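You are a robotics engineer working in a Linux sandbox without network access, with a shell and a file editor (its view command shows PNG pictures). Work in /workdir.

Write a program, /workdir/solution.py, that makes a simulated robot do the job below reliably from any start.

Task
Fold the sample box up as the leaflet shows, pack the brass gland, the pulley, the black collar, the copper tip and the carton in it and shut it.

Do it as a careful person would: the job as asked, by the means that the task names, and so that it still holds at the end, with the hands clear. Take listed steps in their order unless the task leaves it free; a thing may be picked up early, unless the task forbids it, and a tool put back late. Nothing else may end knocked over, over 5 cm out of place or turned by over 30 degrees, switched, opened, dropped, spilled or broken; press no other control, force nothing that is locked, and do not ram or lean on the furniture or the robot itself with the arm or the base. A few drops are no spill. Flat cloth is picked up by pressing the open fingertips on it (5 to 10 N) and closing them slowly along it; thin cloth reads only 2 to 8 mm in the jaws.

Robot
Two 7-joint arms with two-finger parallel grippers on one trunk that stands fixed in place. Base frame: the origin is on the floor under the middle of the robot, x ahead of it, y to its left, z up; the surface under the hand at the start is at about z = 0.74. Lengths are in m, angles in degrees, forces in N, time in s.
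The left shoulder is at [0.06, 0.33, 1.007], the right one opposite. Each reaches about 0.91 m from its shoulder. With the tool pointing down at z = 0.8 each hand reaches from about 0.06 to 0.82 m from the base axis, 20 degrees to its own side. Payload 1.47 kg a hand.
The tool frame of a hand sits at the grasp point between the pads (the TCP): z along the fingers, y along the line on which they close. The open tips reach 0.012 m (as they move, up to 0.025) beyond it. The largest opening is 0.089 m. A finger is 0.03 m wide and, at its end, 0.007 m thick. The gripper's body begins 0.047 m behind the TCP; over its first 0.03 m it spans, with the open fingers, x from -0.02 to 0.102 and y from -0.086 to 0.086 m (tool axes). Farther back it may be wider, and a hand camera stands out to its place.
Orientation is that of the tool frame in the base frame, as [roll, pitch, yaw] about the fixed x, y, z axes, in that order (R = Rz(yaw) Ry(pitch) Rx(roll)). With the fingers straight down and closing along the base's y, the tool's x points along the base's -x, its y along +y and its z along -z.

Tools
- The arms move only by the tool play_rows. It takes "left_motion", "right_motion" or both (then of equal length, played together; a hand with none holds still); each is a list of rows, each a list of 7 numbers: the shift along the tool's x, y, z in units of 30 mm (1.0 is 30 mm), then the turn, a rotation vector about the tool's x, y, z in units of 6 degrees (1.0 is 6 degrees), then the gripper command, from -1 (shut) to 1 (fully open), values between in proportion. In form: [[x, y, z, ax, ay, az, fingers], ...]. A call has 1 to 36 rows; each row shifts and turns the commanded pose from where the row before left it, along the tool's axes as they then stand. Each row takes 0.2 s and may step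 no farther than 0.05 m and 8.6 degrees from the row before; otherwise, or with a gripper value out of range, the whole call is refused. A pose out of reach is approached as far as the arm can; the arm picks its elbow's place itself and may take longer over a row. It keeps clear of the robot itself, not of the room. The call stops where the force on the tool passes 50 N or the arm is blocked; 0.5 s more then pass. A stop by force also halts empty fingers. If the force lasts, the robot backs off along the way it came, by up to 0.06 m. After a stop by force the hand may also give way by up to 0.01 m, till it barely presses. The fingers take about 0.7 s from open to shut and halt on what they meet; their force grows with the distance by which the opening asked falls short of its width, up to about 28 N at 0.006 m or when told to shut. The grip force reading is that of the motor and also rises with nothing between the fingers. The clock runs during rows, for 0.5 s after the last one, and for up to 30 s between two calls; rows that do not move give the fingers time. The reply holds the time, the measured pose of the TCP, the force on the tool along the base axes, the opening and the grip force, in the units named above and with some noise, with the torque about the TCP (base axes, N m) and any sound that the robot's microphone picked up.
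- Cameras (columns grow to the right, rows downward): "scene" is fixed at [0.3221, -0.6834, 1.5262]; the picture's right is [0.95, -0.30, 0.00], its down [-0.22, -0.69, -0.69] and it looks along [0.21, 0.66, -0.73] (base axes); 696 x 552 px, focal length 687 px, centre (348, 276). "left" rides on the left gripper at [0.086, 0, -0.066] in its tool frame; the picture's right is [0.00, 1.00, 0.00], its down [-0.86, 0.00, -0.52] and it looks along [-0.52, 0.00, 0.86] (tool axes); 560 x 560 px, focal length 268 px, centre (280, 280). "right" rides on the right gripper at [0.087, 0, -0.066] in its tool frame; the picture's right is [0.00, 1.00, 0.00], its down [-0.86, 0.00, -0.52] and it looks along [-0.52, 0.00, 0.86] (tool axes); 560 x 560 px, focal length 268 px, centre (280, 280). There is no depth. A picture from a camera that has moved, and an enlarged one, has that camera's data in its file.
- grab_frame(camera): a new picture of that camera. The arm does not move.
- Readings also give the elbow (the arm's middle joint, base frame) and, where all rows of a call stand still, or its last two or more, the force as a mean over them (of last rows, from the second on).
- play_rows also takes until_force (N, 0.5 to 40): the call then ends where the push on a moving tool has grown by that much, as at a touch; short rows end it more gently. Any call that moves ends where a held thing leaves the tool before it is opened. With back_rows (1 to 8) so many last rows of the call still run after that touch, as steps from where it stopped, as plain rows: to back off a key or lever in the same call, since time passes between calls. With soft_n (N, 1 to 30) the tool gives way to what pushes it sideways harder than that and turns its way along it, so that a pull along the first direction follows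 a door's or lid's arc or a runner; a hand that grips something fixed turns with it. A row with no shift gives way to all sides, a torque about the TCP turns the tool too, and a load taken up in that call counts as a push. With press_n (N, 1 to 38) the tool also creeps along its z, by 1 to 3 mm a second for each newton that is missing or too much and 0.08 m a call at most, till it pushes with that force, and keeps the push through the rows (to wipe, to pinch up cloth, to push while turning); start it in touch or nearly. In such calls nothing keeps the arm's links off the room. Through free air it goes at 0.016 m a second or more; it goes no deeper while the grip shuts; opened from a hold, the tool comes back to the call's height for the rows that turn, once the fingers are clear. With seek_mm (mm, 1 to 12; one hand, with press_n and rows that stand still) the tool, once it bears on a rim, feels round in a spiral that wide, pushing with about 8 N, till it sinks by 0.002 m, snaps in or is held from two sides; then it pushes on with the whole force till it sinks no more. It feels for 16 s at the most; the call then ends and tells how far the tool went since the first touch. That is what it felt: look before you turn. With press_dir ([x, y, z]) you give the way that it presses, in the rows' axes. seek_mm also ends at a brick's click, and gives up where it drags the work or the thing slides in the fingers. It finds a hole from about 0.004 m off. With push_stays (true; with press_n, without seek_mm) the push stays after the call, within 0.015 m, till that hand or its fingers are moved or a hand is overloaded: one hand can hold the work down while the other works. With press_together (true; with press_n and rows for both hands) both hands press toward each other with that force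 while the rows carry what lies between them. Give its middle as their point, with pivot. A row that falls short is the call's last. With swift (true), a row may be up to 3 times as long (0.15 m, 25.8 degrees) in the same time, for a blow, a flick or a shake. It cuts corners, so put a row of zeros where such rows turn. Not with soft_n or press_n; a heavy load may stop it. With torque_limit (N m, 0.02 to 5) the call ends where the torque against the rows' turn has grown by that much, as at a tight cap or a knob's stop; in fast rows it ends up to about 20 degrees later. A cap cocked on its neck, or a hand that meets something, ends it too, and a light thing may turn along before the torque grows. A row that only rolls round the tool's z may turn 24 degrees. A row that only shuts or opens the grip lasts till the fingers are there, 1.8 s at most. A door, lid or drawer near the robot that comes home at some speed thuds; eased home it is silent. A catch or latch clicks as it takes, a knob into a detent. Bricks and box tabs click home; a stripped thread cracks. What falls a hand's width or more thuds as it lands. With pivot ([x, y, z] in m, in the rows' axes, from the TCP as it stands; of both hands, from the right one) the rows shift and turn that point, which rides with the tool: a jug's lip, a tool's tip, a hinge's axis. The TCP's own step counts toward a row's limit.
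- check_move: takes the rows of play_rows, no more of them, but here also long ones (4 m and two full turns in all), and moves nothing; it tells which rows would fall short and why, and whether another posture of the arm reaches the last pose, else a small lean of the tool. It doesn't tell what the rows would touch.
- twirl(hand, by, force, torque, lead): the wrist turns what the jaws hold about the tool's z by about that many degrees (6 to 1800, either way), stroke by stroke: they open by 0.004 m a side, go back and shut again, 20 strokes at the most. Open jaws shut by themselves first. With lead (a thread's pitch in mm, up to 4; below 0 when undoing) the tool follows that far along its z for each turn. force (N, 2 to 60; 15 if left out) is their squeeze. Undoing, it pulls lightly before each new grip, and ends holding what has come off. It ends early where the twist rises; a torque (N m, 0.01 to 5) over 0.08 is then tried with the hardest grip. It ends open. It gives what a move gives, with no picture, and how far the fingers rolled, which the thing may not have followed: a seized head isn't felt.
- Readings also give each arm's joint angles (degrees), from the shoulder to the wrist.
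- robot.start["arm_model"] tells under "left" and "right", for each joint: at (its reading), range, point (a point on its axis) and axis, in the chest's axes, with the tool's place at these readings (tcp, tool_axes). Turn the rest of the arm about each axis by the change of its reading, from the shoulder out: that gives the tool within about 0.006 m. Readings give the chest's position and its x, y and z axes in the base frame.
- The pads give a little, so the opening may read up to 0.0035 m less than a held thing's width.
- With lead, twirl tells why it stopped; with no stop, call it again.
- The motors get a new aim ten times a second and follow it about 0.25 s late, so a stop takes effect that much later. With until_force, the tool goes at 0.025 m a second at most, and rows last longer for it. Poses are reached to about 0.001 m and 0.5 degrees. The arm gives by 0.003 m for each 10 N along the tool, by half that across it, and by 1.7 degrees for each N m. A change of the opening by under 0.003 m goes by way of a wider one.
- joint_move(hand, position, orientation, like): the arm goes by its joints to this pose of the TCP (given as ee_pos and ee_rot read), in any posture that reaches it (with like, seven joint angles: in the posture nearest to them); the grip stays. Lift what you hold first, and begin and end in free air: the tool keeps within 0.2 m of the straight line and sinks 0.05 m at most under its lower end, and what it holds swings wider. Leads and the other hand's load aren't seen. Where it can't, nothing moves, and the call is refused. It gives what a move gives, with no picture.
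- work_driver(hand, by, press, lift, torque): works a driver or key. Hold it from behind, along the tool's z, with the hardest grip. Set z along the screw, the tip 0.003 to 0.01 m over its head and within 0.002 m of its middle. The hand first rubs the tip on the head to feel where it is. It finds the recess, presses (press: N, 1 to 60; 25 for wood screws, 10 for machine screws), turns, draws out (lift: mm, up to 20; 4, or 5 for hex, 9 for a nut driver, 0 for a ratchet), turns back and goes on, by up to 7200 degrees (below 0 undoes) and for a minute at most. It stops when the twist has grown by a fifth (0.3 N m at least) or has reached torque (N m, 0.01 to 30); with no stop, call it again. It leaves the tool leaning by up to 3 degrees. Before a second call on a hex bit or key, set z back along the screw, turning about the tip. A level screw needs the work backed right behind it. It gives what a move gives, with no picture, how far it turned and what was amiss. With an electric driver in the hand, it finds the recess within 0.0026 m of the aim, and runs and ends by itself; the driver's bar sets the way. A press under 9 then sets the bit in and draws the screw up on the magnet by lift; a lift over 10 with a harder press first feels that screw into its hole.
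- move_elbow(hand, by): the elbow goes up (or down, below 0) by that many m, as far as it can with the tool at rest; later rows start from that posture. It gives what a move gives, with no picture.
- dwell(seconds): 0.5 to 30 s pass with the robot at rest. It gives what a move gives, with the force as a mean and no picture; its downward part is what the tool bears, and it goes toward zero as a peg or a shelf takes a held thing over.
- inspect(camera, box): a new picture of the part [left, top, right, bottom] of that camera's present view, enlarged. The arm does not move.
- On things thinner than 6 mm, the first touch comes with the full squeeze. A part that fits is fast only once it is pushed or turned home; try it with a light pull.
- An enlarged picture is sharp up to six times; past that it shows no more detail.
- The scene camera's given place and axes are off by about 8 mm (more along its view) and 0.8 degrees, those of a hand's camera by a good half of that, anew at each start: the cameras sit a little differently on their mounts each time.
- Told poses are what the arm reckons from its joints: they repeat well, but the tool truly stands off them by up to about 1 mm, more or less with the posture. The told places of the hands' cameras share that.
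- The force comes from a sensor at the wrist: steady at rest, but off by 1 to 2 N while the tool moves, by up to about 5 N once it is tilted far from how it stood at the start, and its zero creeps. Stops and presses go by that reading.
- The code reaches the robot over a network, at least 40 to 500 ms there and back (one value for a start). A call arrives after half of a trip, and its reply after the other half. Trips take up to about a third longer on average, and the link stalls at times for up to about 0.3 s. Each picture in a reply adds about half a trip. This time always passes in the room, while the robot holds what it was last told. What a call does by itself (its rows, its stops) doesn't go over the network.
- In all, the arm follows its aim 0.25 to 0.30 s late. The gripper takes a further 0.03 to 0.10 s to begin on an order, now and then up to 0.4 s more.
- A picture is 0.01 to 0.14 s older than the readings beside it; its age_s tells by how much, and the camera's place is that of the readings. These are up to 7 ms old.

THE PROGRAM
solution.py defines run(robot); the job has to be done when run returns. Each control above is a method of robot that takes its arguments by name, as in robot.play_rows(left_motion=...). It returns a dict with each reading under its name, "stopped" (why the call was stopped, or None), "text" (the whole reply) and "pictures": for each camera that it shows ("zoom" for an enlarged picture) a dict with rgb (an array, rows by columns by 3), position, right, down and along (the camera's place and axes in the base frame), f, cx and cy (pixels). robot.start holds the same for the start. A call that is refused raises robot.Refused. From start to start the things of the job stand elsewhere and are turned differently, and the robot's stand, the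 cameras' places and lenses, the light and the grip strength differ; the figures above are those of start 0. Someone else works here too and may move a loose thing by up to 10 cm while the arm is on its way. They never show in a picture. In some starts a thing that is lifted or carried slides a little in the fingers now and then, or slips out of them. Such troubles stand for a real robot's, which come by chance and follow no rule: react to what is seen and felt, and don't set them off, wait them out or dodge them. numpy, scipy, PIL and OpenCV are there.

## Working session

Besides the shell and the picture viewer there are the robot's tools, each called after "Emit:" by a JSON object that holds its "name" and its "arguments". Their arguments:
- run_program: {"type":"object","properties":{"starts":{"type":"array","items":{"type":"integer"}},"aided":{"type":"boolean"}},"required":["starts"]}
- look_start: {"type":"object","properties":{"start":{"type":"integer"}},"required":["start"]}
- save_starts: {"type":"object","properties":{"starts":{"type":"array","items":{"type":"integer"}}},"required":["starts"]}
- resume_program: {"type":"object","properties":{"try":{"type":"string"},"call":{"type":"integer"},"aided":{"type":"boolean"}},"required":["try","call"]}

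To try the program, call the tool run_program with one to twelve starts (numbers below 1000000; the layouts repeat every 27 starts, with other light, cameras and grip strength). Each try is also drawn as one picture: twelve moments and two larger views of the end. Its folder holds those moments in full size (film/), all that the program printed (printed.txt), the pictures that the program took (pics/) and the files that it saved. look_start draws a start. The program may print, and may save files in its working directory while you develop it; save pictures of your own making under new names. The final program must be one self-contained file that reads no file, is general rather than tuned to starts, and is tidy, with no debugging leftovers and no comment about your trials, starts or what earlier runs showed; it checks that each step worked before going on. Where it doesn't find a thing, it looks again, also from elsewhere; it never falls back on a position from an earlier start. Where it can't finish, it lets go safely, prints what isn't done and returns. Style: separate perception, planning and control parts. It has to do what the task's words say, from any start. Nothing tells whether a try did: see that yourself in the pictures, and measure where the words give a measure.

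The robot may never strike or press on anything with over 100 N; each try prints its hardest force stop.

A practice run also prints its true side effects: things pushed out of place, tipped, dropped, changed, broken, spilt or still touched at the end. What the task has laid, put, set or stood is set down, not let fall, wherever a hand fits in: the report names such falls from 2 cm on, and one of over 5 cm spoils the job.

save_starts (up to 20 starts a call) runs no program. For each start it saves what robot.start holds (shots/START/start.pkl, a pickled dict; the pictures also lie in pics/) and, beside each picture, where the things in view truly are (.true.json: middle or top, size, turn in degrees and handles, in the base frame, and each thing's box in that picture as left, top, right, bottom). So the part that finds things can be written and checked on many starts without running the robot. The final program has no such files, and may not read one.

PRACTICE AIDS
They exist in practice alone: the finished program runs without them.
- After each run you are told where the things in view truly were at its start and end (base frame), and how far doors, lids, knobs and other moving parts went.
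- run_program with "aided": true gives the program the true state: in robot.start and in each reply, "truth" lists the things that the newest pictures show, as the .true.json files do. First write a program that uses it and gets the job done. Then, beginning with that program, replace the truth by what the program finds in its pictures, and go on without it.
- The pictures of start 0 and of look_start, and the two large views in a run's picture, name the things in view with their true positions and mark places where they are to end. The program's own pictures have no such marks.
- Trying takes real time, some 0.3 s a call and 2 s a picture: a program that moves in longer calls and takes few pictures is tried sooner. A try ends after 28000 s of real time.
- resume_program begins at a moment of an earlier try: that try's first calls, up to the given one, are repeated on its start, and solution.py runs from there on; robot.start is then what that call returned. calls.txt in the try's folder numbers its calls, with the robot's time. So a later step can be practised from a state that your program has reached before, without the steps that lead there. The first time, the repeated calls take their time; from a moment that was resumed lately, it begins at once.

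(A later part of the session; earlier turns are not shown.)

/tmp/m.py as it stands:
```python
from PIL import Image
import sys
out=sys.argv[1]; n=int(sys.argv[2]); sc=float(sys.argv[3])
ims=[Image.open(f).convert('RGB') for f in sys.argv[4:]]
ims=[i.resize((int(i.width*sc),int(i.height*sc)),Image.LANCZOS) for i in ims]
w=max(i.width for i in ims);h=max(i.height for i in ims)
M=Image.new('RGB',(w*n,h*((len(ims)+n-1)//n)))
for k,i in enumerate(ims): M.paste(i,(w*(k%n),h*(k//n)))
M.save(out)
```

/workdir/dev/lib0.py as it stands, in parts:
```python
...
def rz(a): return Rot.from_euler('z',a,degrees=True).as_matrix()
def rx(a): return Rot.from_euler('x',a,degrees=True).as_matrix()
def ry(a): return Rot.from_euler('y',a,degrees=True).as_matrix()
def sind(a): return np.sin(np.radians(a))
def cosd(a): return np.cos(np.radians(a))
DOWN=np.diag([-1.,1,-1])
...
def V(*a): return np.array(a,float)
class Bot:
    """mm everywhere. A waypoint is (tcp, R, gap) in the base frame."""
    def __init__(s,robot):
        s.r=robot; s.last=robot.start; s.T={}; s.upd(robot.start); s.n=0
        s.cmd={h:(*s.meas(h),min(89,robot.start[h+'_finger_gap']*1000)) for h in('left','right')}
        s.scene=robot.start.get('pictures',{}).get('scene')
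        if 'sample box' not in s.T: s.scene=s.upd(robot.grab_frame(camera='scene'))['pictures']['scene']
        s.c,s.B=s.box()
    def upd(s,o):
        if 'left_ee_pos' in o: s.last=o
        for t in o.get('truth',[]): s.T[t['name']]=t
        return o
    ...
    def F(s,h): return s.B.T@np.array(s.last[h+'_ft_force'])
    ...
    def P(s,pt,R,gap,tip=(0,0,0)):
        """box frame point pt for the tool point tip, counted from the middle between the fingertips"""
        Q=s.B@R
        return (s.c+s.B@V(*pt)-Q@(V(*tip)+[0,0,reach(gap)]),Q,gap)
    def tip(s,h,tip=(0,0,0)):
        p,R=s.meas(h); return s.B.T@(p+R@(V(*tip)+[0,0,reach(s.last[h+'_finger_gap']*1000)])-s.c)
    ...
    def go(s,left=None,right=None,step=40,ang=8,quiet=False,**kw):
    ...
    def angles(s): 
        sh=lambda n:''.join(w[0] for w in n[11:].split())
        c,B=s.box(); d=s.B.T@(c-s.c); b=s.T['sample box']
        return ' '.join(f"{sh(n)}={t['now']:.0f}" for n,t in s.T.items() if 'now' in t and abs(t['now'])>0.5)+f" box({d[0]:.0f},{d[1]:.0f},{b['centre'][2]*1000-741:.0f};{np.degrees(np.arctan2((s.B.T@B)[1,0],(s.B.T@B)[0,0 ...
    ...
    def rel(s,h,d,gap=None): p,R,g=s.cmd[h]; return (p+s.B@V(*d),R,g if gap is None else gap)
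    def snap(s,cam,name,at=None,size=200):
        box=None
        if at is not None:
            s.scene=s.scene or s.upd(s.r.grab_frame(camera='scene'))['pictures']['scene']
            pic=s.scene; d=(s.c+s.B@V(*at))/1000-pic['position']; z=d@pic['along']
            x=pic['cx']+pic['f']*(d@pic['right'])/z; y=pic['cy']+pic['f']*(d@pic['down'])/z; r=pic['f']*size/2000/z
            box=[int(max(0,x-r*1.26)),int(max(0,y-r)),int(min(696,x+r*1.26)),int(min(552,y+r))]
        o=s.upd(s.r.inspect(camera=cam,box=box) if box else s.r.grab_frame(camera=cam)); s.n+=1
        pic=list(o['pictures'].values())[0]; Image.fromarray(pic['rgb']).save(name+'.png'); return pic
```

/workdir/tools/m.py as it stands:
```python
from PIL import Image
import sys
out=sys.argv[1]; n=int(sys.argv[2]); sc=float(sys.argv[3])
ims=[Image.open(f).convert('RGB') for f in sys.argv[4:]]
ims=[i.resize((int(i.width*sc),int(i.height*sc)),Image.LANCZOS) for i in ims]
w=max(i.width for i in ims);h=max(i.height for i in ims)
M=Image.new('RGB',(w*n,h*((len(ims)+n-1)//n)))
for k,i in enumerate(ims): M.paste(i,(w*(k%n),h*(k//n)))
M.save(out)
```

Emit:
{"name": "resume_program", "arguments": {"try": "006_start11", "call": 31, "aided": true}}

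```text
start 11: the program ran to its end; ended at 54 s after 9 calls; force stops 0; side effects: sample box is still touched; picture: runs/008_start11/film.png
truly, at the start (base frame, m): sample box middle [0.503, 0.021, 0.741], turned -101.0 degrees; brass gland middle [0.526, 0.219, 0.753], turned -54.0 degrees; sample box inside top [0.505, 0.021, 0.743], turned -101.0 degrees; pulley middle [0.592, 0.441, 0.75], turned -177.0 degrees; black collar middle [0.609, 0.279, 0.749], turned 46.0 degrees; copper tip middle [0.416, -0.266, 0.755], turned 46.0 degrees; carton middle [0.558, -0.275, 0.751], turned 36.0 degrees; sample box right side middle [0.483, -0.086, 0.741], turned to 0.0 degrees (shut 90.0, open 0.0); sample box right front ear middle [0.39, -0.069, 0.741], turned to -0.0 degrees (shut 90.0, open 0.0); sample box right back ear middle [0.572, -0.103, 0.741], turned to 0.0 degrees (shut 90.0, open 0.0); sample box left front ear middle [0.43, 0.146, 0.741], turned to -0.0 degrees (shut 90.0, open 0.0); sample box left side middle [0.523, 0.128, 0.741], turned to 0.0 degrees (shut 90.0, open 0.0); sample box front wall middle [0.413, 0.038, 0.741], turned to -0.0 degrees (shut 90.0, open 0.0); sample box wall top middle [0.387, 0.043, 0.741], turned to -0.0 degrees (shut 90.0, open 0.0); sample box inner wall middle [0.362, 0.047, 0.741], turned to 0.0 degrees (shut 90.0, open 0.0); sample box back wall middle [0.593, 0.004, 0.741], turned to -0.0 degrees (shut 90.0, open 0.0)
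truly, at the end (base frame, m): sample box middle [0.506, 0.019, 0.741], turned -101.0 degrees; sample box inside top [0.508, 0.019, 0.743], turned -101.0 degrees; black collar middle [0.609, 0.279, 0.749], turned 46.0 degrees; copper tip middle [0.416, -0.266, 0.755], turned 46.0 degrees; carton middle [0.558, -0.275, 0.751], turned 36.0 degrees; sample box right side middle [0.485, -0.088, 0.741], turned to 0.0 degrees (shut 90.0, open 0.0); sample box left side middle [0.527, 0.126, 0.741], turned to 0.1 degrees (shut 90.0, open 0.0); sample box right front ear middle [0.393, -0.07, 0.742], turned to -0.0 degrees (shut 90.0, open 0.0); sample box right back ear middle [0.575, -0.105, 0.742], turned to 0.1 degrees (shut 90.0, open 0.0); sample box back wall middle [0.596, 0.002, 0.741], turned to 0.1 degrees (shut 90.0, open 0.0); sample box left back ear middle [0.616, 0.109, 0.742], turned to 0.1 degrees (shut 90.0, open 0.0); sample box front wall middle [0.416, 0.036, 0.742], turned to 0.0 degrees (shut 90.0, open 0.0); sample box left front ear middle [0.434, 0.144, 0.742], turned to 0.0 degrees (shut 90.0, open 0.0); sample box wall top middle [0.39, 0.041, 0.742], turned to -0.0 degrees (shut 90.0, open 0.0); sample box inner wall middle [0.365, 0.046, 0.742], turned to -0.0 degrees (shut 90.0, open 0.0); sample box lid middle [0.681, -0.015, 0.742], turned to -0.0 degrees (shut 90.0, open 0.0)
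truly, parts that move: sample box right side turns from 90 (shut) to 0 (open) degrees: 0 at the start, 0 to 8.6 on the way, 0 at the end; sample box right front ear turns from 90 (shut) to 0 (open) degrees: -0 at the start, -0 to -0 on the way, -0 at the end; sample box right back ear turns from 90 (shut) to 0 (open) degrees: 0 at the start, 0 to 0.1 on the way, 0.1 at the end; sample box left front ear turns from 90 (shut) to 0 (open) degrees: -0 at the start, -0 to -0 on the way, 0 at the end; sample box left side turns from 90 (shut) to 0 (open) degrees: 0 at the start, 0 to 0.1 on the way, 0.1 at the end; sample box front wall turns from 90 (shut) to 0 (open) degrees: -0 at the start, -0 to -0 on the way, 0 at the end; sample box wall top turns from 90 (shut) to 0 (open) degrees: -0 at the start, -0 to -0 on the way, -0 at the end; sample box inner wall turns from 90 (shut) to 0 (open) degrees: 0 at the start, 0 to 0 on the way, -0 at the end
[-0.1 -0.2  0.3]
1 t44 L tip[ 1.4 46.9  2.6] F[-8.8  5.4 25.2] g0.0   box(1,-2,0;-0,0)
2 t46 R tip[  -1.2 -101.5    3.7] F[-0.4 -6.9  2.3] g61.6   box(1,-2,0;-0,0)
3 t47 R tip[  -0.9 -101.5    4.5] F[ 0.3 -6.6 -0.5] g61.6  rs=1 box(2,-2,0;-0,0)
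[  -0.9 -131.4    1.6] [-8.3  5.5 25.1]
4 t49 R tip[  -0.8 -101.2    8.1] F[ 2.2 -6.5 -1. ] g61.6  rs=6 box(2,-2,0;-0,0)
[  -0.8 -131.1    5.2] [-8.4  5.5 25.1]
5 t50 R tip[  -1.2 -101.1   10.2] F[ 0.8 -6.3 -1.5] g61.2  rs=9 box(2,-2,0;-0,0)
[  -1.2 -131.     7.3] [-8.1  5.5 25.2]
6 t51 R tip[ -2.8 -94.7  16. ] F[-0.5  0.   0.4] g60.5   box(2,-2,0;-0,0)
[  -2.7 -124.5   12.8] [-7.3  4.9 24.5]
7 t52 R tip[ -1.7 -87.7  18.8] F[-0.5 -0.5  0. ] g60.5   box(2,-2,0;-0,0)
[  -1.7 -117.6   15.6] [-7.3  4.9 24.7]
8 t54 R tip[ -1.9 -80.1  22.1] F[-0.3 -0.4  0.1] g60.5   box(2,-2,0;-0,0)
[  -1.9 -110.    18.9] [-7.2  4.8 24.4]
```

```bash
cd /workdir; cat > dev/e3.py <<'E'
def run(robot):
    b=Bot(robot); G=60; tp=(0,-G/2,0)
    b.cmd['right']=(*b.cmd['right'][:2],G)
    b.go(left=[b.rel('left',(0,0,0))]*5,press_n=30,push_stays=True)
    D=lambda a:[float(x) for x in b.cmd['right'][1].T@b.B@V(0,cosd(a),-sind(a))]
    b.go(right=[b.rel('right',(0,0,0))]*5,press_n=13,press_dir=D(0))
    c0=b.cmd['right']
    arc=lambda a:V(0,45*(1-cosd(a)),45*sind(a))
    a0=0
    for a1 in (15,30,45,60):
        b.go(right=[b.rel('right',arc(a)-arc(a0)) for a in np.linspace(a0,a1,5)[1:]],press_n=13,press_dir=D((a0+a1)/2)); a0=a1
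        print(b.tip('right',tp),b.F('left'))
    b.go(right=b.rel('right',(0,-40,0)))
    b.snap('right','f4')
E
cat dev/lib0.py dev/e3.py > solution.py
```

```text
(no output)
```

Emit:
{"name": "resume_program", "arguments": {"try": "006_start11", "call": 31, "aided": true}}

```text
start 11: the program ran to its end; ended at 54 s after 8 calls; force stops 0; side effects: sample box is still touched; picture: runs/009_start11/film.png
truly, at the start (base frame, m): sample box middle [0.503, 0.021, 0.741], turned -101.0 degrees; brass gland middle [0.526, 0.219, 0.753], turned -54.0 degrees; sample box inside top [0.505, 0.021, 0.743], turned -101.0 degrees; pulley middle [0.592, 0.441, 0.75], turned -177.0 degrees; black collar middle [0.609, 0.279, 0.749], turned 46.0 degrees; copper tip middle [0.416, -0.266, 0.755], turned 46.0 degrees; carton middle [0.558, -0.275, 0.751], turned 36.0 degrees; sample box right side middle [0.483, -0.086, 0.741], turned to 0.0 degrees (shut 90.0, open 0.0); sample box right front ear middle [0.39, -0.069, 0.741], turned to -0.0 degrees (shut 90.0, open 0.0); sample box right back ear middle [0.572, -0.103, 0.741], turned to 0.0 degrees (shut 90.0, open 0.0); sample box left front ear middle [0.43, 0.146, 0.741], turned to -0.0 degrees (shut 90.0, open 0.0); sample box left side middle [0.523, 0.128, 0.741], turned to 0.0 degrees (shut 90.0, open 0.0); sample box front wall middle [0.413, 0.038, 0.741], turned to -0.0 degrees (shut 90.0, open 0.0); sample box wall top middle [0.387, 0.043, 0.741], turned to -0.0 degrees (shut 90.0, open 0.0); sample box inner wall middle [0.362, 0.047, 0.741], turned to 0.0 degrees (shut 90.0, open 0.0); sample box back wall middle [0.593, 0.004, 0.741], turned to -0.0 degrees (shut 90.0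, open 0.0)
truly, at the end (base frame, m): sample box middle [0.507, 0.019, 0.741], turned -101.0 degrees; sample box inside top [0.508, 0.018, 0.743], turned -101.0 degrees; black collar middle [0.609, 0.279, 0.749], turned 46.0 degrees; copper tip middle [0.416, -0.266, 0.755], turned 46.0 degrees; carton middle [0.558, -0.275, 0.751], turned 36.0 degrees; sample box right side middle [0.486, -0.085, 0.753], turned to 31.6 degrees (shut 90.0, open 0.0); sample box left side middle [0.527, 0.126, 0.741], turned to 0.1 degrees (shut 90.0, open 0.0); sample box right front ear middle [0.394, -0.067, 0.753], turned to -0.0 degrees (shut 90.0, open 0.0); sample box right back ear middle [0.576, -0.102, 0.753], turned to 0.1 degrees (shut 90.0, open 0.0); sample box back wall middle [0.597, 0.001, 0.741], turned to 0.1 degrees (shut 90.0, open 0.0); sample box left back ear middle [0.617, 0.108, 0.742], turned to 0.1 degrees (shut 90.0, open 0.0); sample box front wall middle [0.417, 0.036, 0.742], turned to 0.0 degrees (shut 90.0, open 0.0); sample box left front ear middle [0.435, 0.144, 0.742], turned to 0.0 degrees (shut 90.0, open 0.0); sample box wall top middle [0.391, 0.041, 0.742], turned to -0.0 degrees (shut 90.0, open 0.0); sample box inner wall middle [0.366, 0.046, 0.742], turned to -0.0 degrees (shut 90.0, open 0.0); sample box lid middle [0.682, -0.015, 0.742], turned to -0.1 degrees (shut 90.0, open 0.0)
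truly, parts that move: sample box right side turns from 90 (shut) to 0 (open) degrees: 0 at the start, 0 to 68.6 on the way, 31.6 at the end; sample box right front ear turns from 90 (shut) to 0 (open) degrees: -0 at the start, -0 to -0 on the way, -0 at the end; sample box right back ear turns from 90 (shut) to 0 (open) degrees: 0 at the start, 0 to 0.1 on the way, 0.1 at the end; sample box left front ear turns from 90 (shut) to 0 (open) degrees: -0 at the start, -0 to -0 on the way, 0 at the end; sample box left side turns from 90 (shut) to 0 (open) degrees: 0 at the start, 0 to 0.1 on the way, 0.1 at the end; sample box front wall turns from 90 (shut) to 0 (open) degrees: -0 at the start, -0 to -0 on the way, 0 at the end; sample box wall top turns from 90 (shut) to 0 (open) degrees: -0 at the start, -0 to -0 on the way, -0 at the end; sample box inner wall turns from 90 (shut) to 0 (open) degrees: 0 at the start, 0 to 0 on the way, -0 at the end
1 t44 L tip[ 1.6 46.8  2.5] F[-11.1   7.4  29.9] g0.0   box(1,-2,0;-0,0)
2 t46 R tip[  -0.5 -100.7    3.1] F[ -0.1 -12.1   4.4] g62.6   box(2,-2,0;-0,0)
3 t48 R tip[ -0.5 -99.7  12.3] F[  0.4 -13.   -0.5] g62.6  rs=12 box(2,-2,0;-0,0)
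[  -0.6 -129.6    9.7] [-10.3   7.8  29.7]
4 t49 R tip[ -0.6 -94.8  24.4] F[  1.6 -13.3   2.6] g62.6  rs=28 box(2,-2,0;-0,0)
[  -0.7 -124.7   21.8] [-10.    7.7  29.2]
5 t51 R tip[ -0.5 -85.4  36.4] F[  0.1 -11.8   6.7] g62.6  rs=48 box(2,-2,0;-0,0)
[  -0.6 -115.2   33.8] [-9.6  7.6 29.1]
6 t52 R tip[ -0.2 -72.5  45.4] F[-0.1 -7.4  8.5] g61.9  rs=69 box(2,-2,0;-0,0)
[  -0.3 -102.3   42.6] [-9.2  7.6 29.2]
   !! off right [ 1.4  6.3 -0.1] , 1.0]]
7 t54 R tip[  -0.8 -109.9   41.8] F[-0.4 -0.5  0.2] g60.5  rs=32 box(3,-1,0;-0,0)
```

```bash
cd /workdir; tail -3 runs/009_start11/calls.txt; cat > dev/e3.py <<'E'
def run(robot):
    b=Bot(robot); G=40; tp=(0,-G/2,0)
    b.cmd['left']=(*b.cmd['left'][:2],0)
    b.go(left=[b.rel('left',(0,0,20)),b.P((0,105,20),rx(-15)@DOWN,0),b.P((0,105,5),rx(-15)@DOWN,0)],quiet=True)
    b.go(left=[b.rel('left',(0,0,0))]*6,press_n=15,push_stays=True,press_dir=[float(x) for x in b.cmd['left'][1].T@V(0,0,-1)])
    R=rx(20)@DOWN; tp=(0,6,0)
    b.go(right=[b.rel('right',(0,-10,0)),b.P((0,-150,14),R,0,tp)],quiet=True)
    def at(a,r=32): return b.P((0,-86.6-r*cosd(a)-1.5*sind(a),1.5+r*sind(a)-1.5*cosd(a)),R,0,tp)
    a0=25
    for a1,wait in ((60,0),(90,0),(90,20),(90,0),(110,0),(130,0),(150,0),(165,0)):
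        b.go(right=[at(a) for a in np.arange(a0,a1+1,5)])
        if wait: b.upd(robot.dwell(seconds=wait)); print('wait',b.F('right'),b.angles())
        a0=max(25,a1-55)
        b.go(right=[at(a) for a in np.arange(a1,a0-1,-5)])
        if a1 in(110,): b.upd(robot.dwell(seconds=20)); print('rest',b.F('right'),b.angles())
E
cat dev/lib0.py dev/e3.py > solution.py
```

```text
37 52.1 s play_rows
38 53.7 s play_rows
39 53.9 s grab_frame
```

Emit:
{"name": "resume_program", "arguments": {"try": "009_start11", "call": 39, "aided": true}}

```text
start 11: the program ran to its end; ended at 152 s after 21 calls; force stops 0; side effects: sample box left side is still touched; sample box right side is still touched; picture: runs/010_start11/film.png
truly, at the start (base frame, m): sample box middle [0.503, 0.021, 0.741], turned -101.0 degrees; brass gland middle [0.526, 0.219, 0.753], turned -54.0 degrees; sample box inside top [0.505, 0.021, 0.743], turned -101.0 degrees; pulley middle [0.592, 0.441, 0.75], turned -177.0 degrees; black collar middle [0.609, 0.279, 0.749], turned 46.0 degrees; copper tip middle [0.416, -0.266, 0.755], turned 46.0 degrees; carton middle [0.558, -0.275, 0.751], turned 36.0 degrees; sample box right side middle [0.483, -0.086, 0.741], turned to 0.0 degrees (shut 90.0, open 0.0); sample box right front ear middle [0.39, -0.069, 0.741], turned to -0.0 degrees (shut 90.0, open 0.0); sample box right back ear middle [0.572, -0.103, 0.741], turned to 0.0 degrees (shut 90.0, open 0.0); sample box left front ear middle [0.43, 0.146, 0.741], turned to -0.0 degrees (shut 90.0, open 0.0); sample box left side middle [0.523, 0.128, 0.741], turned to 0.0 degrees (shut 90.0, open 0.0); sample box front wall middle [0.413, 0.038, 0.741], turned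 to -0.0 degrees (shut 90.0, open 0.0); sample box wall top middle [0.387, 0.043, 0.741], turned to -0.0 degrees (shut 90.0, open 0.0); sample box inner wall middle [0.362, 0.047, 0.741], turned to 0.0 degrees (shut 90.0, open 0.0); sample box back wall middle [0.593, 0.004, 0.741], turned to -0.0 degrees (shut 90.0, open 0.0)
truly, at the end (base frame, m): sample box middle [0.511, 0.027, 0.742], turned -101.0 degrees; sample box inside top [0.512, 0.027, 0.743], turned -101.0 degrees; black collar middle [0.609, 0.279, 0.749], turned 46.0 degrees; copper tip middle [0.416, -0.266, 0.755], turned 46.0 degrees; carton middle [0.558, -0.275, 0.751], turned 36.0 degrees; sample box left side middle [0.531, 0.134, 0.741], turned to 0.1 degrees (shut 90.0, open 0.0); sample box right side middle [0.495, -0.054, 0.764], turned to 99.5 degrees (shut 90.0, open 0.0); sample box left front ear middle [0.439, 0.152, 0.742], turned to 0.1 degrees (shut 90.0, open 0.0); sample box left back ear middle [0.621, 0.117, 0.742], turned to 0.3 degrees (shut 90.0, open 0.0); sample box right front ear middle [0.402, -0.037, 0.764], turned to -1.0 degrees (shut 90.0, open 0.0); sample box right back ear middle [0.585, -0.072, 0.764], turned to -0.9 degrees (shut 90.0, open 0.0); sample box front wall middle [0.421, 0.044, 0.742], turned to 0.1 degrees (shut 90.0, open 0.0); sample box back wall middle [0.601, 0.01, 0.742], turned to 0.1 degrees (shut 90.0, open 0.0); sample box wall top middle [0.395, 0.049, 0.742], turned to -0.0 degrees (shut 90.0, open 0.0); sample box inner wall middle [0.37, 0.054, 0.742], turned to -0.0 degrees (shut 90.0, open 0.0); sample box left lid wing middle [0.707, 0.09, 0.742], turned to 0.0 degrees (shut 90.0, open 0.0)
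truly, parts that move: sample box right side turns from 90 (shut) to 0 (open) degrees: 0 at the start, 0 to 140.4 on the way, 99.5 at the end; sample box right front ear turns from 90 (shut) to 0 (open) degrees: -0 at the start, -6 to -0 on the way, -1 at the end; sample box right back ear turns from 90 (shut) to 0 (open) degrees: 0 at the start, -6.1 to 0.1 on the way, -0.9 at the end; sample box left front ear turns from 90 (shut) to 0 (open) degrees: -0 at the start, -0 to 0.1 on the way, 0.1 at the end; sample box left side turns from 90 (shut) to 0 (open) degrees: 0 at the start, 0 to 0.8 on the way, 0.1 at the end; sample box front wall turns from 90 (shut) to 0 (open) degrees: -0 at the start, -0 to 0.1 on the way, 0.1 at the end; sample box wall top turns from 90 (shut) to 0 (open) degrees: -0 at the start, -0 to -0 on the way, -0 at the end; sample box inner wall turns from 90 (shut) to 0 (open) degrees: 0 at the start, 0 to 0 on the way, -0 at the end
2 t57 L tip[ -2.4 100.1   2.7] F[-3.  -2.  15.4] g0.0  rs=32 box(-0,1,0;-0,0)
4 t62 R tip[   1.7 -110.8   28.1] F[ 0.4 -6.7  6. ] g0.0  rs=57 box(1,8,0;-0,0)
5 t64 R tip[   1.7 -126.    12.8] F[ -1.9 -13.4   8.3] g0.0  rs=30 box(1,8,0;-0,0)
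6 t67 R tip[  1.9 -93.3  34.7] F[-0.6 -5.2  8.4] g0.0  rs=81 box(2,9,0;-0,0)
7 t70 R tip[   1.9 -121.8   18.6] F[ -1.4 -10.    8.3] g0.0  rs=39 box(2,9,0;-0,0)
8 t74 R tip[  2.  -93.3  34.6] F[-0.9 -5.4  9.2] g0.0  rs=81 box(2,9,0;-0,0)
wait [-0.7 -5.2  9.3] rs=81 box(2,9,0;-0,0)
9 t97 R tip[   1.8 -120.7   19.9] F[-0.8 -8.6  8.1] g0.0  rs=40 box(2,9,0;-0,0)
10 t100 R tip[  1.7 -93.9  34.4] F[-0.4 -5.3  8.7] g0.0  rs=80 box(2,9,0;-0,0)
11 t103 R tip[   2.  -121.    19.3] F[-0.8 -8.5  7.9] g0.0  rs=40 box(2,9,0;-0,0)
12 t107 R tip[  1.8 -80.2  35.1] F[-0.1 -2.7 11.5] g0.0  rs=97 box(2,9,0;-0,0)
13 t110 R tip[   1.8 -111.8   27.2] F[ 0.5 -5.1  6.7] g0.0  rs=55 box(2,9,0;-0,0)
rest [ 0.3 -5.3  6.8] rs=55 box(2,9,0;-0,0)
14 t135 R tip[  0.7 -73.3  25.7] F[ 0.7 -3.6  1.9] g0.0  rs=114 box(2,9,0;-0,0)
15 t138 R tip[   0.3 -101.4   29.6] F[-0.1 -2.1  0.5] g0.0  rs=71 ls=1 box(2,9,2;-0,1)
16 t142 R tip[  0.  -64.1  19.1] F[-1.5 -3.8  6.8] g0.0  rs=135 rfe=-1 rbe=-1 box(2,9,0;-0,0)
17 t145 R tip[ -0.5 -90.5  31.2] F[-0.3 -1.7  0.5] g0.0  rs=88 rfe=-1 rbe=-1 box(2,9,1;-0,0)
18 t149 R tip[  0.1 -62.9  16.3] F[ -5.3 -10.7  18.7] g0.0  rs=140 rfe=-6 rbe=-6 box(2,9,0;-0,0)
19 t152 R tip[ -0.2 -82.3  29.4] F[-0.3 -1.9  0.2] g0.0  rs=100 rfe=-1 rbe=-1 box(2,9,1;-0,0)
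```

```bash
cd /workdir; tail -1 runs/010_start11/calls.txt; cat > dev/e3.py <<'E'
def run(robot):
    b=Bot(robot)
    R=rx(20)@DOWN; tp=(0,6,0)
    def at(a,r=32): return b.P((0,-86.6-r*cosd(a)-1.5*sind(a),1.5+r*sind(a)-1.5*cosd(a)),R,0,tp)
    for a in (90,80,70,60): b.go(right=at(a))
    b.upd(robot.dwell(seconds=10)); print('rest',b.F('right'),b.angles())
    for a1,wait in ((135,0),(135,0),(135,25),(145,0),(160,0)):
        b.go(right=[at(a) for a in np.arange(60,a1+1,7.5)]+[at(a1)])
        print(b.last['right_torque'])
        if wait: b.upd(robot.dwell(seconds=wait)); print('wait',b.F('right'),b.angles())
        if a1==160: b.snap('right','f1'); b.snap('left','f2')
        b.go(right=[at(a) for a in np.arange(a1,59,-7.5)])
    b.upd(robot.dwell(seconds=20)); print('rest',b.F('right'),b.angles())
E
cat dev/lib0.py dev/e3.py > solution.py
```

```text
60 151.7 s play_rows
```

Emit:
{"name": "resume_program", "arguments": {"try": "010_start11", "call": 60, "aided": true}}

```text
start 11: the program ran to its end; ended at 245 s after 19 calls; force stops 0; side effects: sample box left side is still touched; picture: runs/011_start11/film.png
truly, at the start (base frame, m): sample box middle [0.503, 0.021, 0.741], turned -101.0 degrees; brass gland middle [0.526, 0.219, 0.753], turned -54.0 degrees; sample box inside top [0.505, 0.021, 0.743], turned -101.0 degrees; pulley middle [0.592, 0.441, 0.75], turned -177.0 degrees; black collar middle [0.609, 0.279, 0.749], turned 46.0 degrees; copper tip middle [0.416, -0.266, 0.755], turned 46.0 degrees; carton middle [0.558, -0.275, 0.751], turned 36.0 degrees; sample box right side middle [0.483, -0.086, 0.741], turned to 0.0 degrees (shut 90.0, open 0.0); sample box right front ear middle [0.39, -0.069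, 0.741], turned to -0.0 degrees (shut 90.0, open 0.0); sample box right back ear middle [0.572, -0.103, 0.741], turned to 0.0 degrees (shut 90.0, open 0.0); sample box left front ear middle [0.43, 0.146, 0.741], turned to -0.0 degrees (shut 90.0, open 0.0); sample box left side middle [0.523, 0.128, 0.741], turned to 0.0 degrees (shut 90.0, open 0.0); sample box front wall middle [0.413, 0.038, 0.741], turned to -0.0 degrees (shut 90.0, open 0.0); sample box wall top middle [0.387, 0.043, 0.741], turned to -0.0 degrees (shut 90.0, open 0.0); sample box inner wall middle [0.362, 0.047, 0.741], turned to 0.0 degrees (shut 90.0, open 0.0); sample box back wall middle [0.593, 0.004, 0.741], turned to -0.0 degrees (shut 90.0, open 0.0)
truly, at the end (base frame, m): sample box middle [0.512, 0.028, 0.741], turned -100.0 degrees; brass gland middle [0.526, 0.219, 0.753], turned -54.0 degrees; sample box inside top [0.514, 0.027, 0.743], turned -100.0 degrees; black collar middle [0.609, 0.279, 0.749], turned 46.0 degrees; copper tip middle [0.416, -0.266, 0.755], turned 46.0 degrees; carton middle [0.558, -0.275, 0.751], turned 36.0 degrees; sample box left side middle [0.532, 0.135, 0.741], turned to 0.0 degrees (shut 90.0, open 0.0); sample box right side middle [0.496, -0.06, 0.764], turned to 82.3 degrees (shut 90.0, open 0.0); sample box left front ear middle [0.439, 0.152, 0.742], turned to 0.2 degrees (shut 90.0, open 0.0); sample box left back ear middle [0.621, 0.118, 0.742], turned to 0.3 degrees (shut 90.0, open 0.0); sample box right front ear middle [0.403, -0.045, 0.764], turned to -3.2 degrees (shut 90.0, open 0.0); sample box right back ear middle [0.585, -0.078, 0.764], turned to -3.4 degrees (shut 90.0, open 0.0); sample box front wall middle [0.422, 0.044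, 0.742], turned to 0.1 degrees (shut 90.0, open 0.0); sample box back wall middle [0.602, 0.011, 0.742], turned to 0.0 degrees (shut 90.0, open 0.0); sample box wall top middle [0.396, 0.049, 0.742], turned to -0.0 degrees (shut 90.0, open 0.0); sample box inner wall middle [0.371, 0.054, 0.742], turned to -0.0 degrees (shut 90.0, open 0.0)
truly, parts that move: sample box right side turns from 90 (shut) to 0 (open) degrees: 0 at the start, 0 to 143.1 on the way, 82.3 at the end; sample box right front ear turns from 90 (shut) to 0 (open) degrees: -0 at the start, -12 to -0 on the way, -3.2 at the end; sample box right back ear turns from 90 (shut) to 0 (open) degrees: 0 at the start, -12.2 to 0.1 on the way, -3.4 at the end; sample box left front ear turns from 90 (shut) to 0 (open) degrees: -0 at the start, -0 to 0.2 on the way, 0.2 at the end; sample box left side turns from 90 (shut) to 0 (open) degrees: 0 at the start, 0 to 0.8 on the way, 0 at the end; sample box front wall turns from 90 (shut) to 0 (open) degrees: -0 at the start, -0 to 0.1 on the way, 0.1 at the end; sample box wall top turns from 90 (shut) to 0 (open) degrees: -0 at the start, -0 to -0 on the way, -0 at the end; sample box inner wall turns from 90 (shut) to 0 (open) degrees: 0 at the start, 0 to 0 on the way, -0 at the end
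1 t153 R tip[  0.4 -94.   31.7] F[-0.4 -2.1  0.6] g0.0  rs=95 rfe=-1 rbe=-1 box(0,0,1;-0,0)
2 t154 R tip[   1.2 -100.7   31.2] F[-0.4 -1.8  0.5] g0.0  rs=86 rfe=-1 rbe=-1 box(0,0,1;-0,0)
3 t155 R tip[   0.8 -105.1   29.2] F[-0.3 -1.3  0.6] g0.0  rs=79 rfe=-1 rbe=-1 box(0,0,1;-0,0)
4 t156 R tip[   0.6 -110.2   27.1] F[-0.5 -1.2  0.6] g0.0  rs=77 rfe=-1 rbe=-1 box(0,0,1;-0,0)
rest [-0.5 -1.1  0.4] rs=77 rfe=-1 rbe=-1 box(0,0,0;-0,0)
5 t170 R tip[  0.6 -71.8  23.6] F[-0.2 -4.2  1.1] g0.0  rs=131 rfe=-1 rbe=-1 box(0,0,0;-0,0)
[0.09, -0.09, 0.0]
6 t173 R tip[   0.3 -109.9   26.4] F[-0.4 -1.3  0.6] g0.0  rs=77 rfe=-1 rbe=-1 box(0,0,0;-0,0)
7 t176 R tip[  0.2 -72.1  23. ] F[-1.2 -4.1  1.2] g0.0  rs=132 rfe=-1 rbe=-1 box(0,0,0;-0,0)
[0.09, -0.11, 0.0]
8 t179 R tip[  -0.3 -110.    26.8] F[-0.4 -1.2  0.5] g0.0  rs=77 rfe=-1 rbe=-1 box(0,0,0;-0,0)
9 t182 R tip[  0.6 -71.7  23.3] F[-1.  -4.2  1.5] g0.0  rs=132 rfe=-1 rbe=-1 box(0,0,0;-0,0)
[0.12, -0.08, 0.01]
wait [-0.8 -3.8  1.5] rs=132 rfe=-1 rbe=-1 box(0,0,0;-0,0)
10 t210 R tip[   0.2 -109.6   26.4] F[-0.7 -1.3  0.4] g0.0  rs=77 rfe=-1 rbe=-1 box(0,0,0;-0,0)
11 t213 R tip[  0.7 -69.2  20.4] F[-1.7 -8.5  4.7] g0.0  rs=138 rfe=-3 rbe=-3 box(0,0,0;-0,0)
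[0.05, -0.08, 0.02]
12 t216 R tip[   0.3 -108.6   26.9] F[-0.4 -1.1  0.6] g0.0  rs=78 rfe=-1 rbe=-1 box(0,0,0;-0,0)
13 t220 R tip[  1.2 -66.2  18.9] F[ -4.9 -13.7  16.1] g0.0  rs=141 rfe=-8 rbe=-8 box(1,1,0;-0,0)
[0.06, 0.0, 0.16]
16 t225 R tip[  -0.1 -108.4   28.1] F[-0.6 -1.   0.4] g0.0  rs=82 rfe=-3 rbe=-3 box(1,1,1;-0,0)
rest [-0.5 -1.   0.4] rs=82 rfe=-3 rbe=-3 box(1,1,0;1,0)
```

```bash
cd /workdir; cat > tools/ortho.py <<'E'
import numpy as np, cv2, pickle, json, glob
def project(pic,P):
    d=P-np.asarray(pic['position'])*1000; z=d@np.asarray(pic['along'])
    z=np.where(z<1,np.nan,z)
    return pic['cx']+pic['f']*(d@np.asarray(pic['right']))/z, pic['cy']+pic['f']*(d@np.asarray(pic['down']))/z
def ortho(pic,x0=1050,x1=100,y0=700,y1=-700,res=3,z=742):
    X,Y=np.meshgrid(np.arange(x0,x1,-res),np.arange(y0,y1,-res),indexing='ij')
    u,v=project(pic,np.stack([X,Y,np.full(X.shape,z)],-1).astype(float))
    return cv2.remap(pic['rgb'],np.nan_to_num(u-0.5,nan=-9).astype('f4'),np.nan_to_num(v-0.5,nan=-9).astype('f4'),cv2.INTER_LINEAR)
def load(path):
    from PIL import Image
    d=json.load(open(path[:-4]+'.json')); d['rgb']=np.array(Image.open(path).convert('RGB')); return d
def truth(s):
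    T={}
    for f in glob.glob(f'/workdir/shots/{s}/pics/*.true.json'):
        for t in json.load(open(f))['things']: T[t['name']]=t
    return T
if __name__=='__main__':
    tiles=[]
    for s in range(20):
        st=pickle.load(open(f'/workdir/shots/{s}/start.pkl','rb'))
        im=ortho(st['pictures']['scene'],res=3.6)
        for h in('left','right'):
            p=dict(st['pictures'][h]); r=p['rgb'].copy(); r[325:]=0; p['rgb']=r
            o=ortho(p,res=3.6); m=(o.min(-1)>0)&(cv2.erode((o.min(-1)>0).astype('u1'),np.ones((3,3)))>0); im[m]=o[m]
        for x in (300,500,700,900): cv2.line(im,(0,int((1050-x)/3.6)),(400,int((1050-x)/3.6)),(255,255,0),1)
        for y in (-400,-200,0,200,400): cv2.line(im,(int((700-y)/3.6),0),(int((700-y)/3.6),400),(255,255,0),1)
        cv2.putText(im,str(s),(5,25),0,0.9,(255,0,0),2); tiles.append(im)
    M=np.vstack([np.hstack(tiles[i:i+5]) for i in range(0,20,5)]); cv2.imwrite('/tmp/a.png',M[...,::-1])
E
python3 tools/ortho.py
```

```text
(no output)
```

View /tmp/a.png

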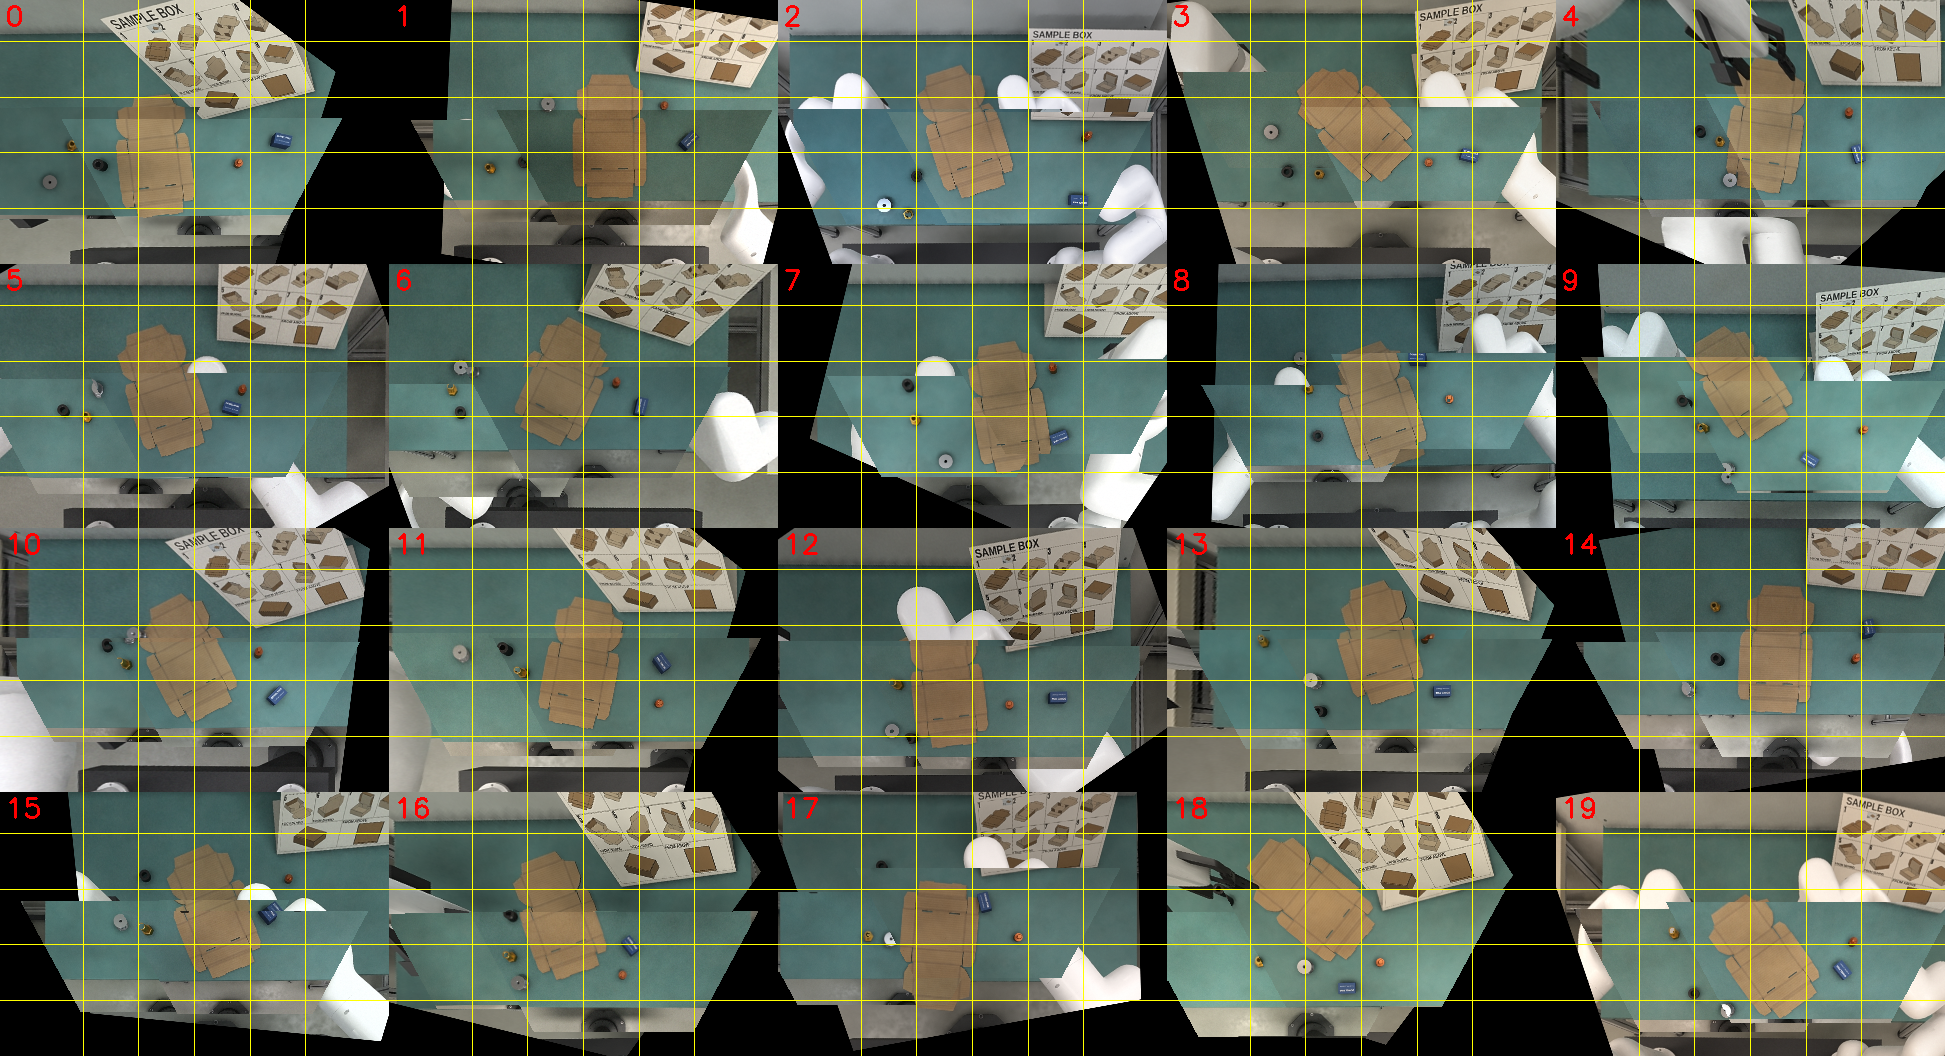

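```bash
cd /workdir; cat > dev/e3.py <<'E'
def run(robot):
    b=Bot(robot)
    b.go(left=(V(350,450,1050),DOWN,89),right=(V(300,-520,1050),DOWN,89))
    b.snap('scene','f0')
    for i,at in enumerate([(-90,-60,0),(-90,60,0),(60,-60,0),(60,60,0),(200,-60,0),(200,60,0)]): b.snap('scene',f'f{i+1}',at,190)
    b.snap('scene','f7',(55,0,0),480)
    print(b.T['sample box'])
    b.go(left=(V(430,-60,900),DOWN@ry(0),30),right=(V(480,-190,900),rz(0)@DOWN,30))
    b.go(right=(V(430,-290,960),rz(-90)@DOWN@ry(-40),30))
    b.snap('right','g1')
    b.go(left=(V(430,-60,900),rz(80)@DOWN,30))
    b.snap('right','g2')
E
cat dev/lib0.py dev/e3.py > solution.py; sed -i 's/,right=(V(480,-190,900),rz(0)@DOWN,30))/)/' solution.py
```

```text
(no output)
```

Emit:
{"name": "run_program", "arguments": {"starts": [1], "aided": true}}

```text
start 1: the program ran to its end; ended at 21 s after 14 calls; force stops 0; side effects: none; picture: runs/012_start1/film.png
truly, at the start (base frame, m): sample box middle [0.51, -0.099, 0.741], turned -90.0 degrees; brass gland middle [0.443, 0.336, 0.753], turned -175.0 degrees; sample box inside top [0.511, -0.099, 0.743], turned -90.0 degrees; pulley middle [0.676, 0.123, 0.75], turned 132.0 degrees; black collar middle [0.464, 0.218, 0.749], turned 91.0 degrees; copper tip middle [0.675, -0.295, 0.755], turned 127.0 degrees; carton middle [0.54, -0.379, 0.751], turned 135.0 degrees; sample box right front ear middle [0.416, -0.209, 0.741], turned to -0.0 degrees (shut 90.0, open 0.0); sample box front wall middle [0.418, -0.1, 0.741], turned to -0.0 degrees (shut 90.0, open 0.0); sample box right side middle [0.51, -0.208, 0.741], turned to 0.0 degrees (shut 90.0, open 0.0); sample box wall top middle [0.392, -0.1, 0.741], turned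 to -0.0 degrees (shut 90.0, open 0.0); sample box left front ear middle [0.415, 0.009, 0.741], turned to -0.0 degrees (shut 90.0, open 0.0); sample box inner wall middle [0.366, -0.1, 0.741], turned to 0.0 degrees (shut 90.0, open 0.0); sample box left side middle [0.509, 0.01, 0.741], turned to 0.0 degrees (shut 90.0, open 0.0); sample box right back ear middle [0.601, -0.208, 0.741], turned to 0.0 degrees (shut 90.0, open 0.0); sample box back wall middle [0.601, -0.099, 0.741], turned to -0.0 degrees (shut 90.0, open 0.0)
truly, at the end (base frame, m): sample box middle [0.51, -0.099, 0.741], turned -90.0 degrees; brass gland middle [0.443, 0.336, 0.753], turned -175.0 degrees; sample box inside top [0.511, -0.099, 0.743], turned -90.0 degrees; pulley middle [0.676, 0.123, 0.75], turned 132.0 degrees; black collar middle [0.464, 0.218, 0.749], turned 91.0 degrees; copper tip middle [0.675, -0.295, 0.755], turned 127.0 degrees; carton middle [0.54, -0.379, 0.751], turned 135.0 degrees; sample box front wall middle [0.418, -0.1, 0.741], turned to -0.0 degrees (shut 90.0, open 0.0); sample box wall top middle [0.392, -0.1, 0.741], turned to -0.0 degrees (shut 90.0, open 0.0); sample box left front ear middle [0.415, 0.009, 0.741], turned to -0.0 degrees (shut 90.0, open 0.0); sample box inner wall middle [0.366, -0.1, 0.741], turned to 0.0 degrees (shut 90.0, open 0.0); sample box left side middle [0.509, 0.01, 0.741], turned to 0.0 degrees (shut 90.0, open 0.0); sample box right front ear middle [0.416, -0.209, 0.741], turned to -0.0 degrees (shut 90.0, open 0.0); sample box right side middle [0.51, -0.208, 0.741], turned to 0.0 degrees (shut 90.0, open 0.0); sample box back wall middle [0.601, -0.099, 0.741], turned to -0.0 degrees (shut 90.0, open 0.0); sample box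 left back ear middle [0.6, 0.01, 0.741], turned to 0.0 degrees (shut 90.0, open 0.0)
truly, parts that move: sample box right front ear turns from 90 (shut) to 0 (open) degrees: -0 at the start, -0 to -0 on the way, -0 at the end; sample box front wall turns from 90 (shut) to 0 (open) degrees: -0 at the start, -0 to -0 on the way, -0 at the end; sample box right side turns from 90 (shut) to 0 (open) degrees: 0 at the start, 0 to 0 on the way, 0 at the end; sample box wall top turns from 90 (shut) to 0 (open) degrees: -0 at the start, -0 to -0 on the way, -0 at the end; sample box left front ear turns from 90 (shut) to 0 (open) degrees: -0 at the start, -0 to -0 on the way, -0 at the end; sample box inner wall turns from 90 (shut) to 0 (open) degrees: 0 at the start, 0 to 0 on the way, 0 at the end; sample box left side turns from 90 (shut) to 0 (open) degrees: 0 at the start, 0 to 0 on the way, 0 at the end; sample box right back ear turns from 90 (shut) to 0 (open) degrees: 0 at the start, 0 to 0 on the way, 0 at the end
1 t3 L tip[-160.6  549.5  297.6] F[0.  0.1 0.2] g88.9 R tip[-210.5 -421.4  298.1] F[0.1 0.1 0.1] g88.9   box(0,0,0;0,0)
{'name': 'sample box', 'centre': [0.51, -0.099, 0.741], 'size': [0.173, 0.138, 0.003], 'yaw': -90.0, 'tilt': 0, 'foot_top_z': [0.74, 0.743]}
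10 t13 L tip[-80.4  39.9 136.2] F[-0.1 -0.2  0.1] g30.0   box(0,0,0;0,0)
   !! off right [-5.  -8.6  3.8] , 1.0]]
11 t16 R tip[ -84.4 -215.1  204.5] F[0.3 0.4 0.3] g29.6   box(0,0,0;0,0) right hand out of reach, approached as far as the arm can: row 13 (row 13: the arm would meet the other arm; short by 0.011 m and 4.0 degrees)
13 t20 L tip[-80.7  38.6 135.7] F[0.1 0.1 0.1] g30.0   box(0,0,0;0,0)
```

```bash
cd /workdir; d=$(ls -d runs/*|tail -1); ls $d/pics | tr '\n' ' '; cat > /tmp/o.py <<'E'
import sys,glob; sys.path.insert(0,'/workdir/tools')
from ortho import *
d=sys.argv[1]
fs=sorted(glob.glob(d+'/pics/*zoom.png'))[:6]
res=0.28
im=None
for f in fs:
    o=ortho(load(f),x0=510+300,x1=510-185,y0=-99+150,y1=-99-150,res=res,z=743)
    m=cv2.erode((o.min(-1)>0).astype('u1'),np.ones((5,5)))>0
    if im is None: im=o
    im[m]=o[m]
cv2.imwrite('/workdir/dev/blank.png',im[...,::-1])
cv2.imwrite('/tmp/a.png',np.rot90(im,-1)[...,::-1].copy())
E
python3 /tmp/o.py $d; python3 tools/m.py /tmp/b.png 2 1 $d/g[12].png
```

```text
000_left.json 000_left.png 000_right.json 000_right.png 000_scene.json 000_scene.png 002_scene.json 002_scene.png 003_zoom.json 003_zoom.png 004_zoom.json 004_zoom.png 005_zoom.json 005_zoom.png 006_zoom.json 006_zoom.png 007_zoom.json 007_zoom.png 008_zoom.json 008_zoom.png 009_zoom.json 009_zoom.png 013_right.json 013_right.png 016_right.json 016_right.png 
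```

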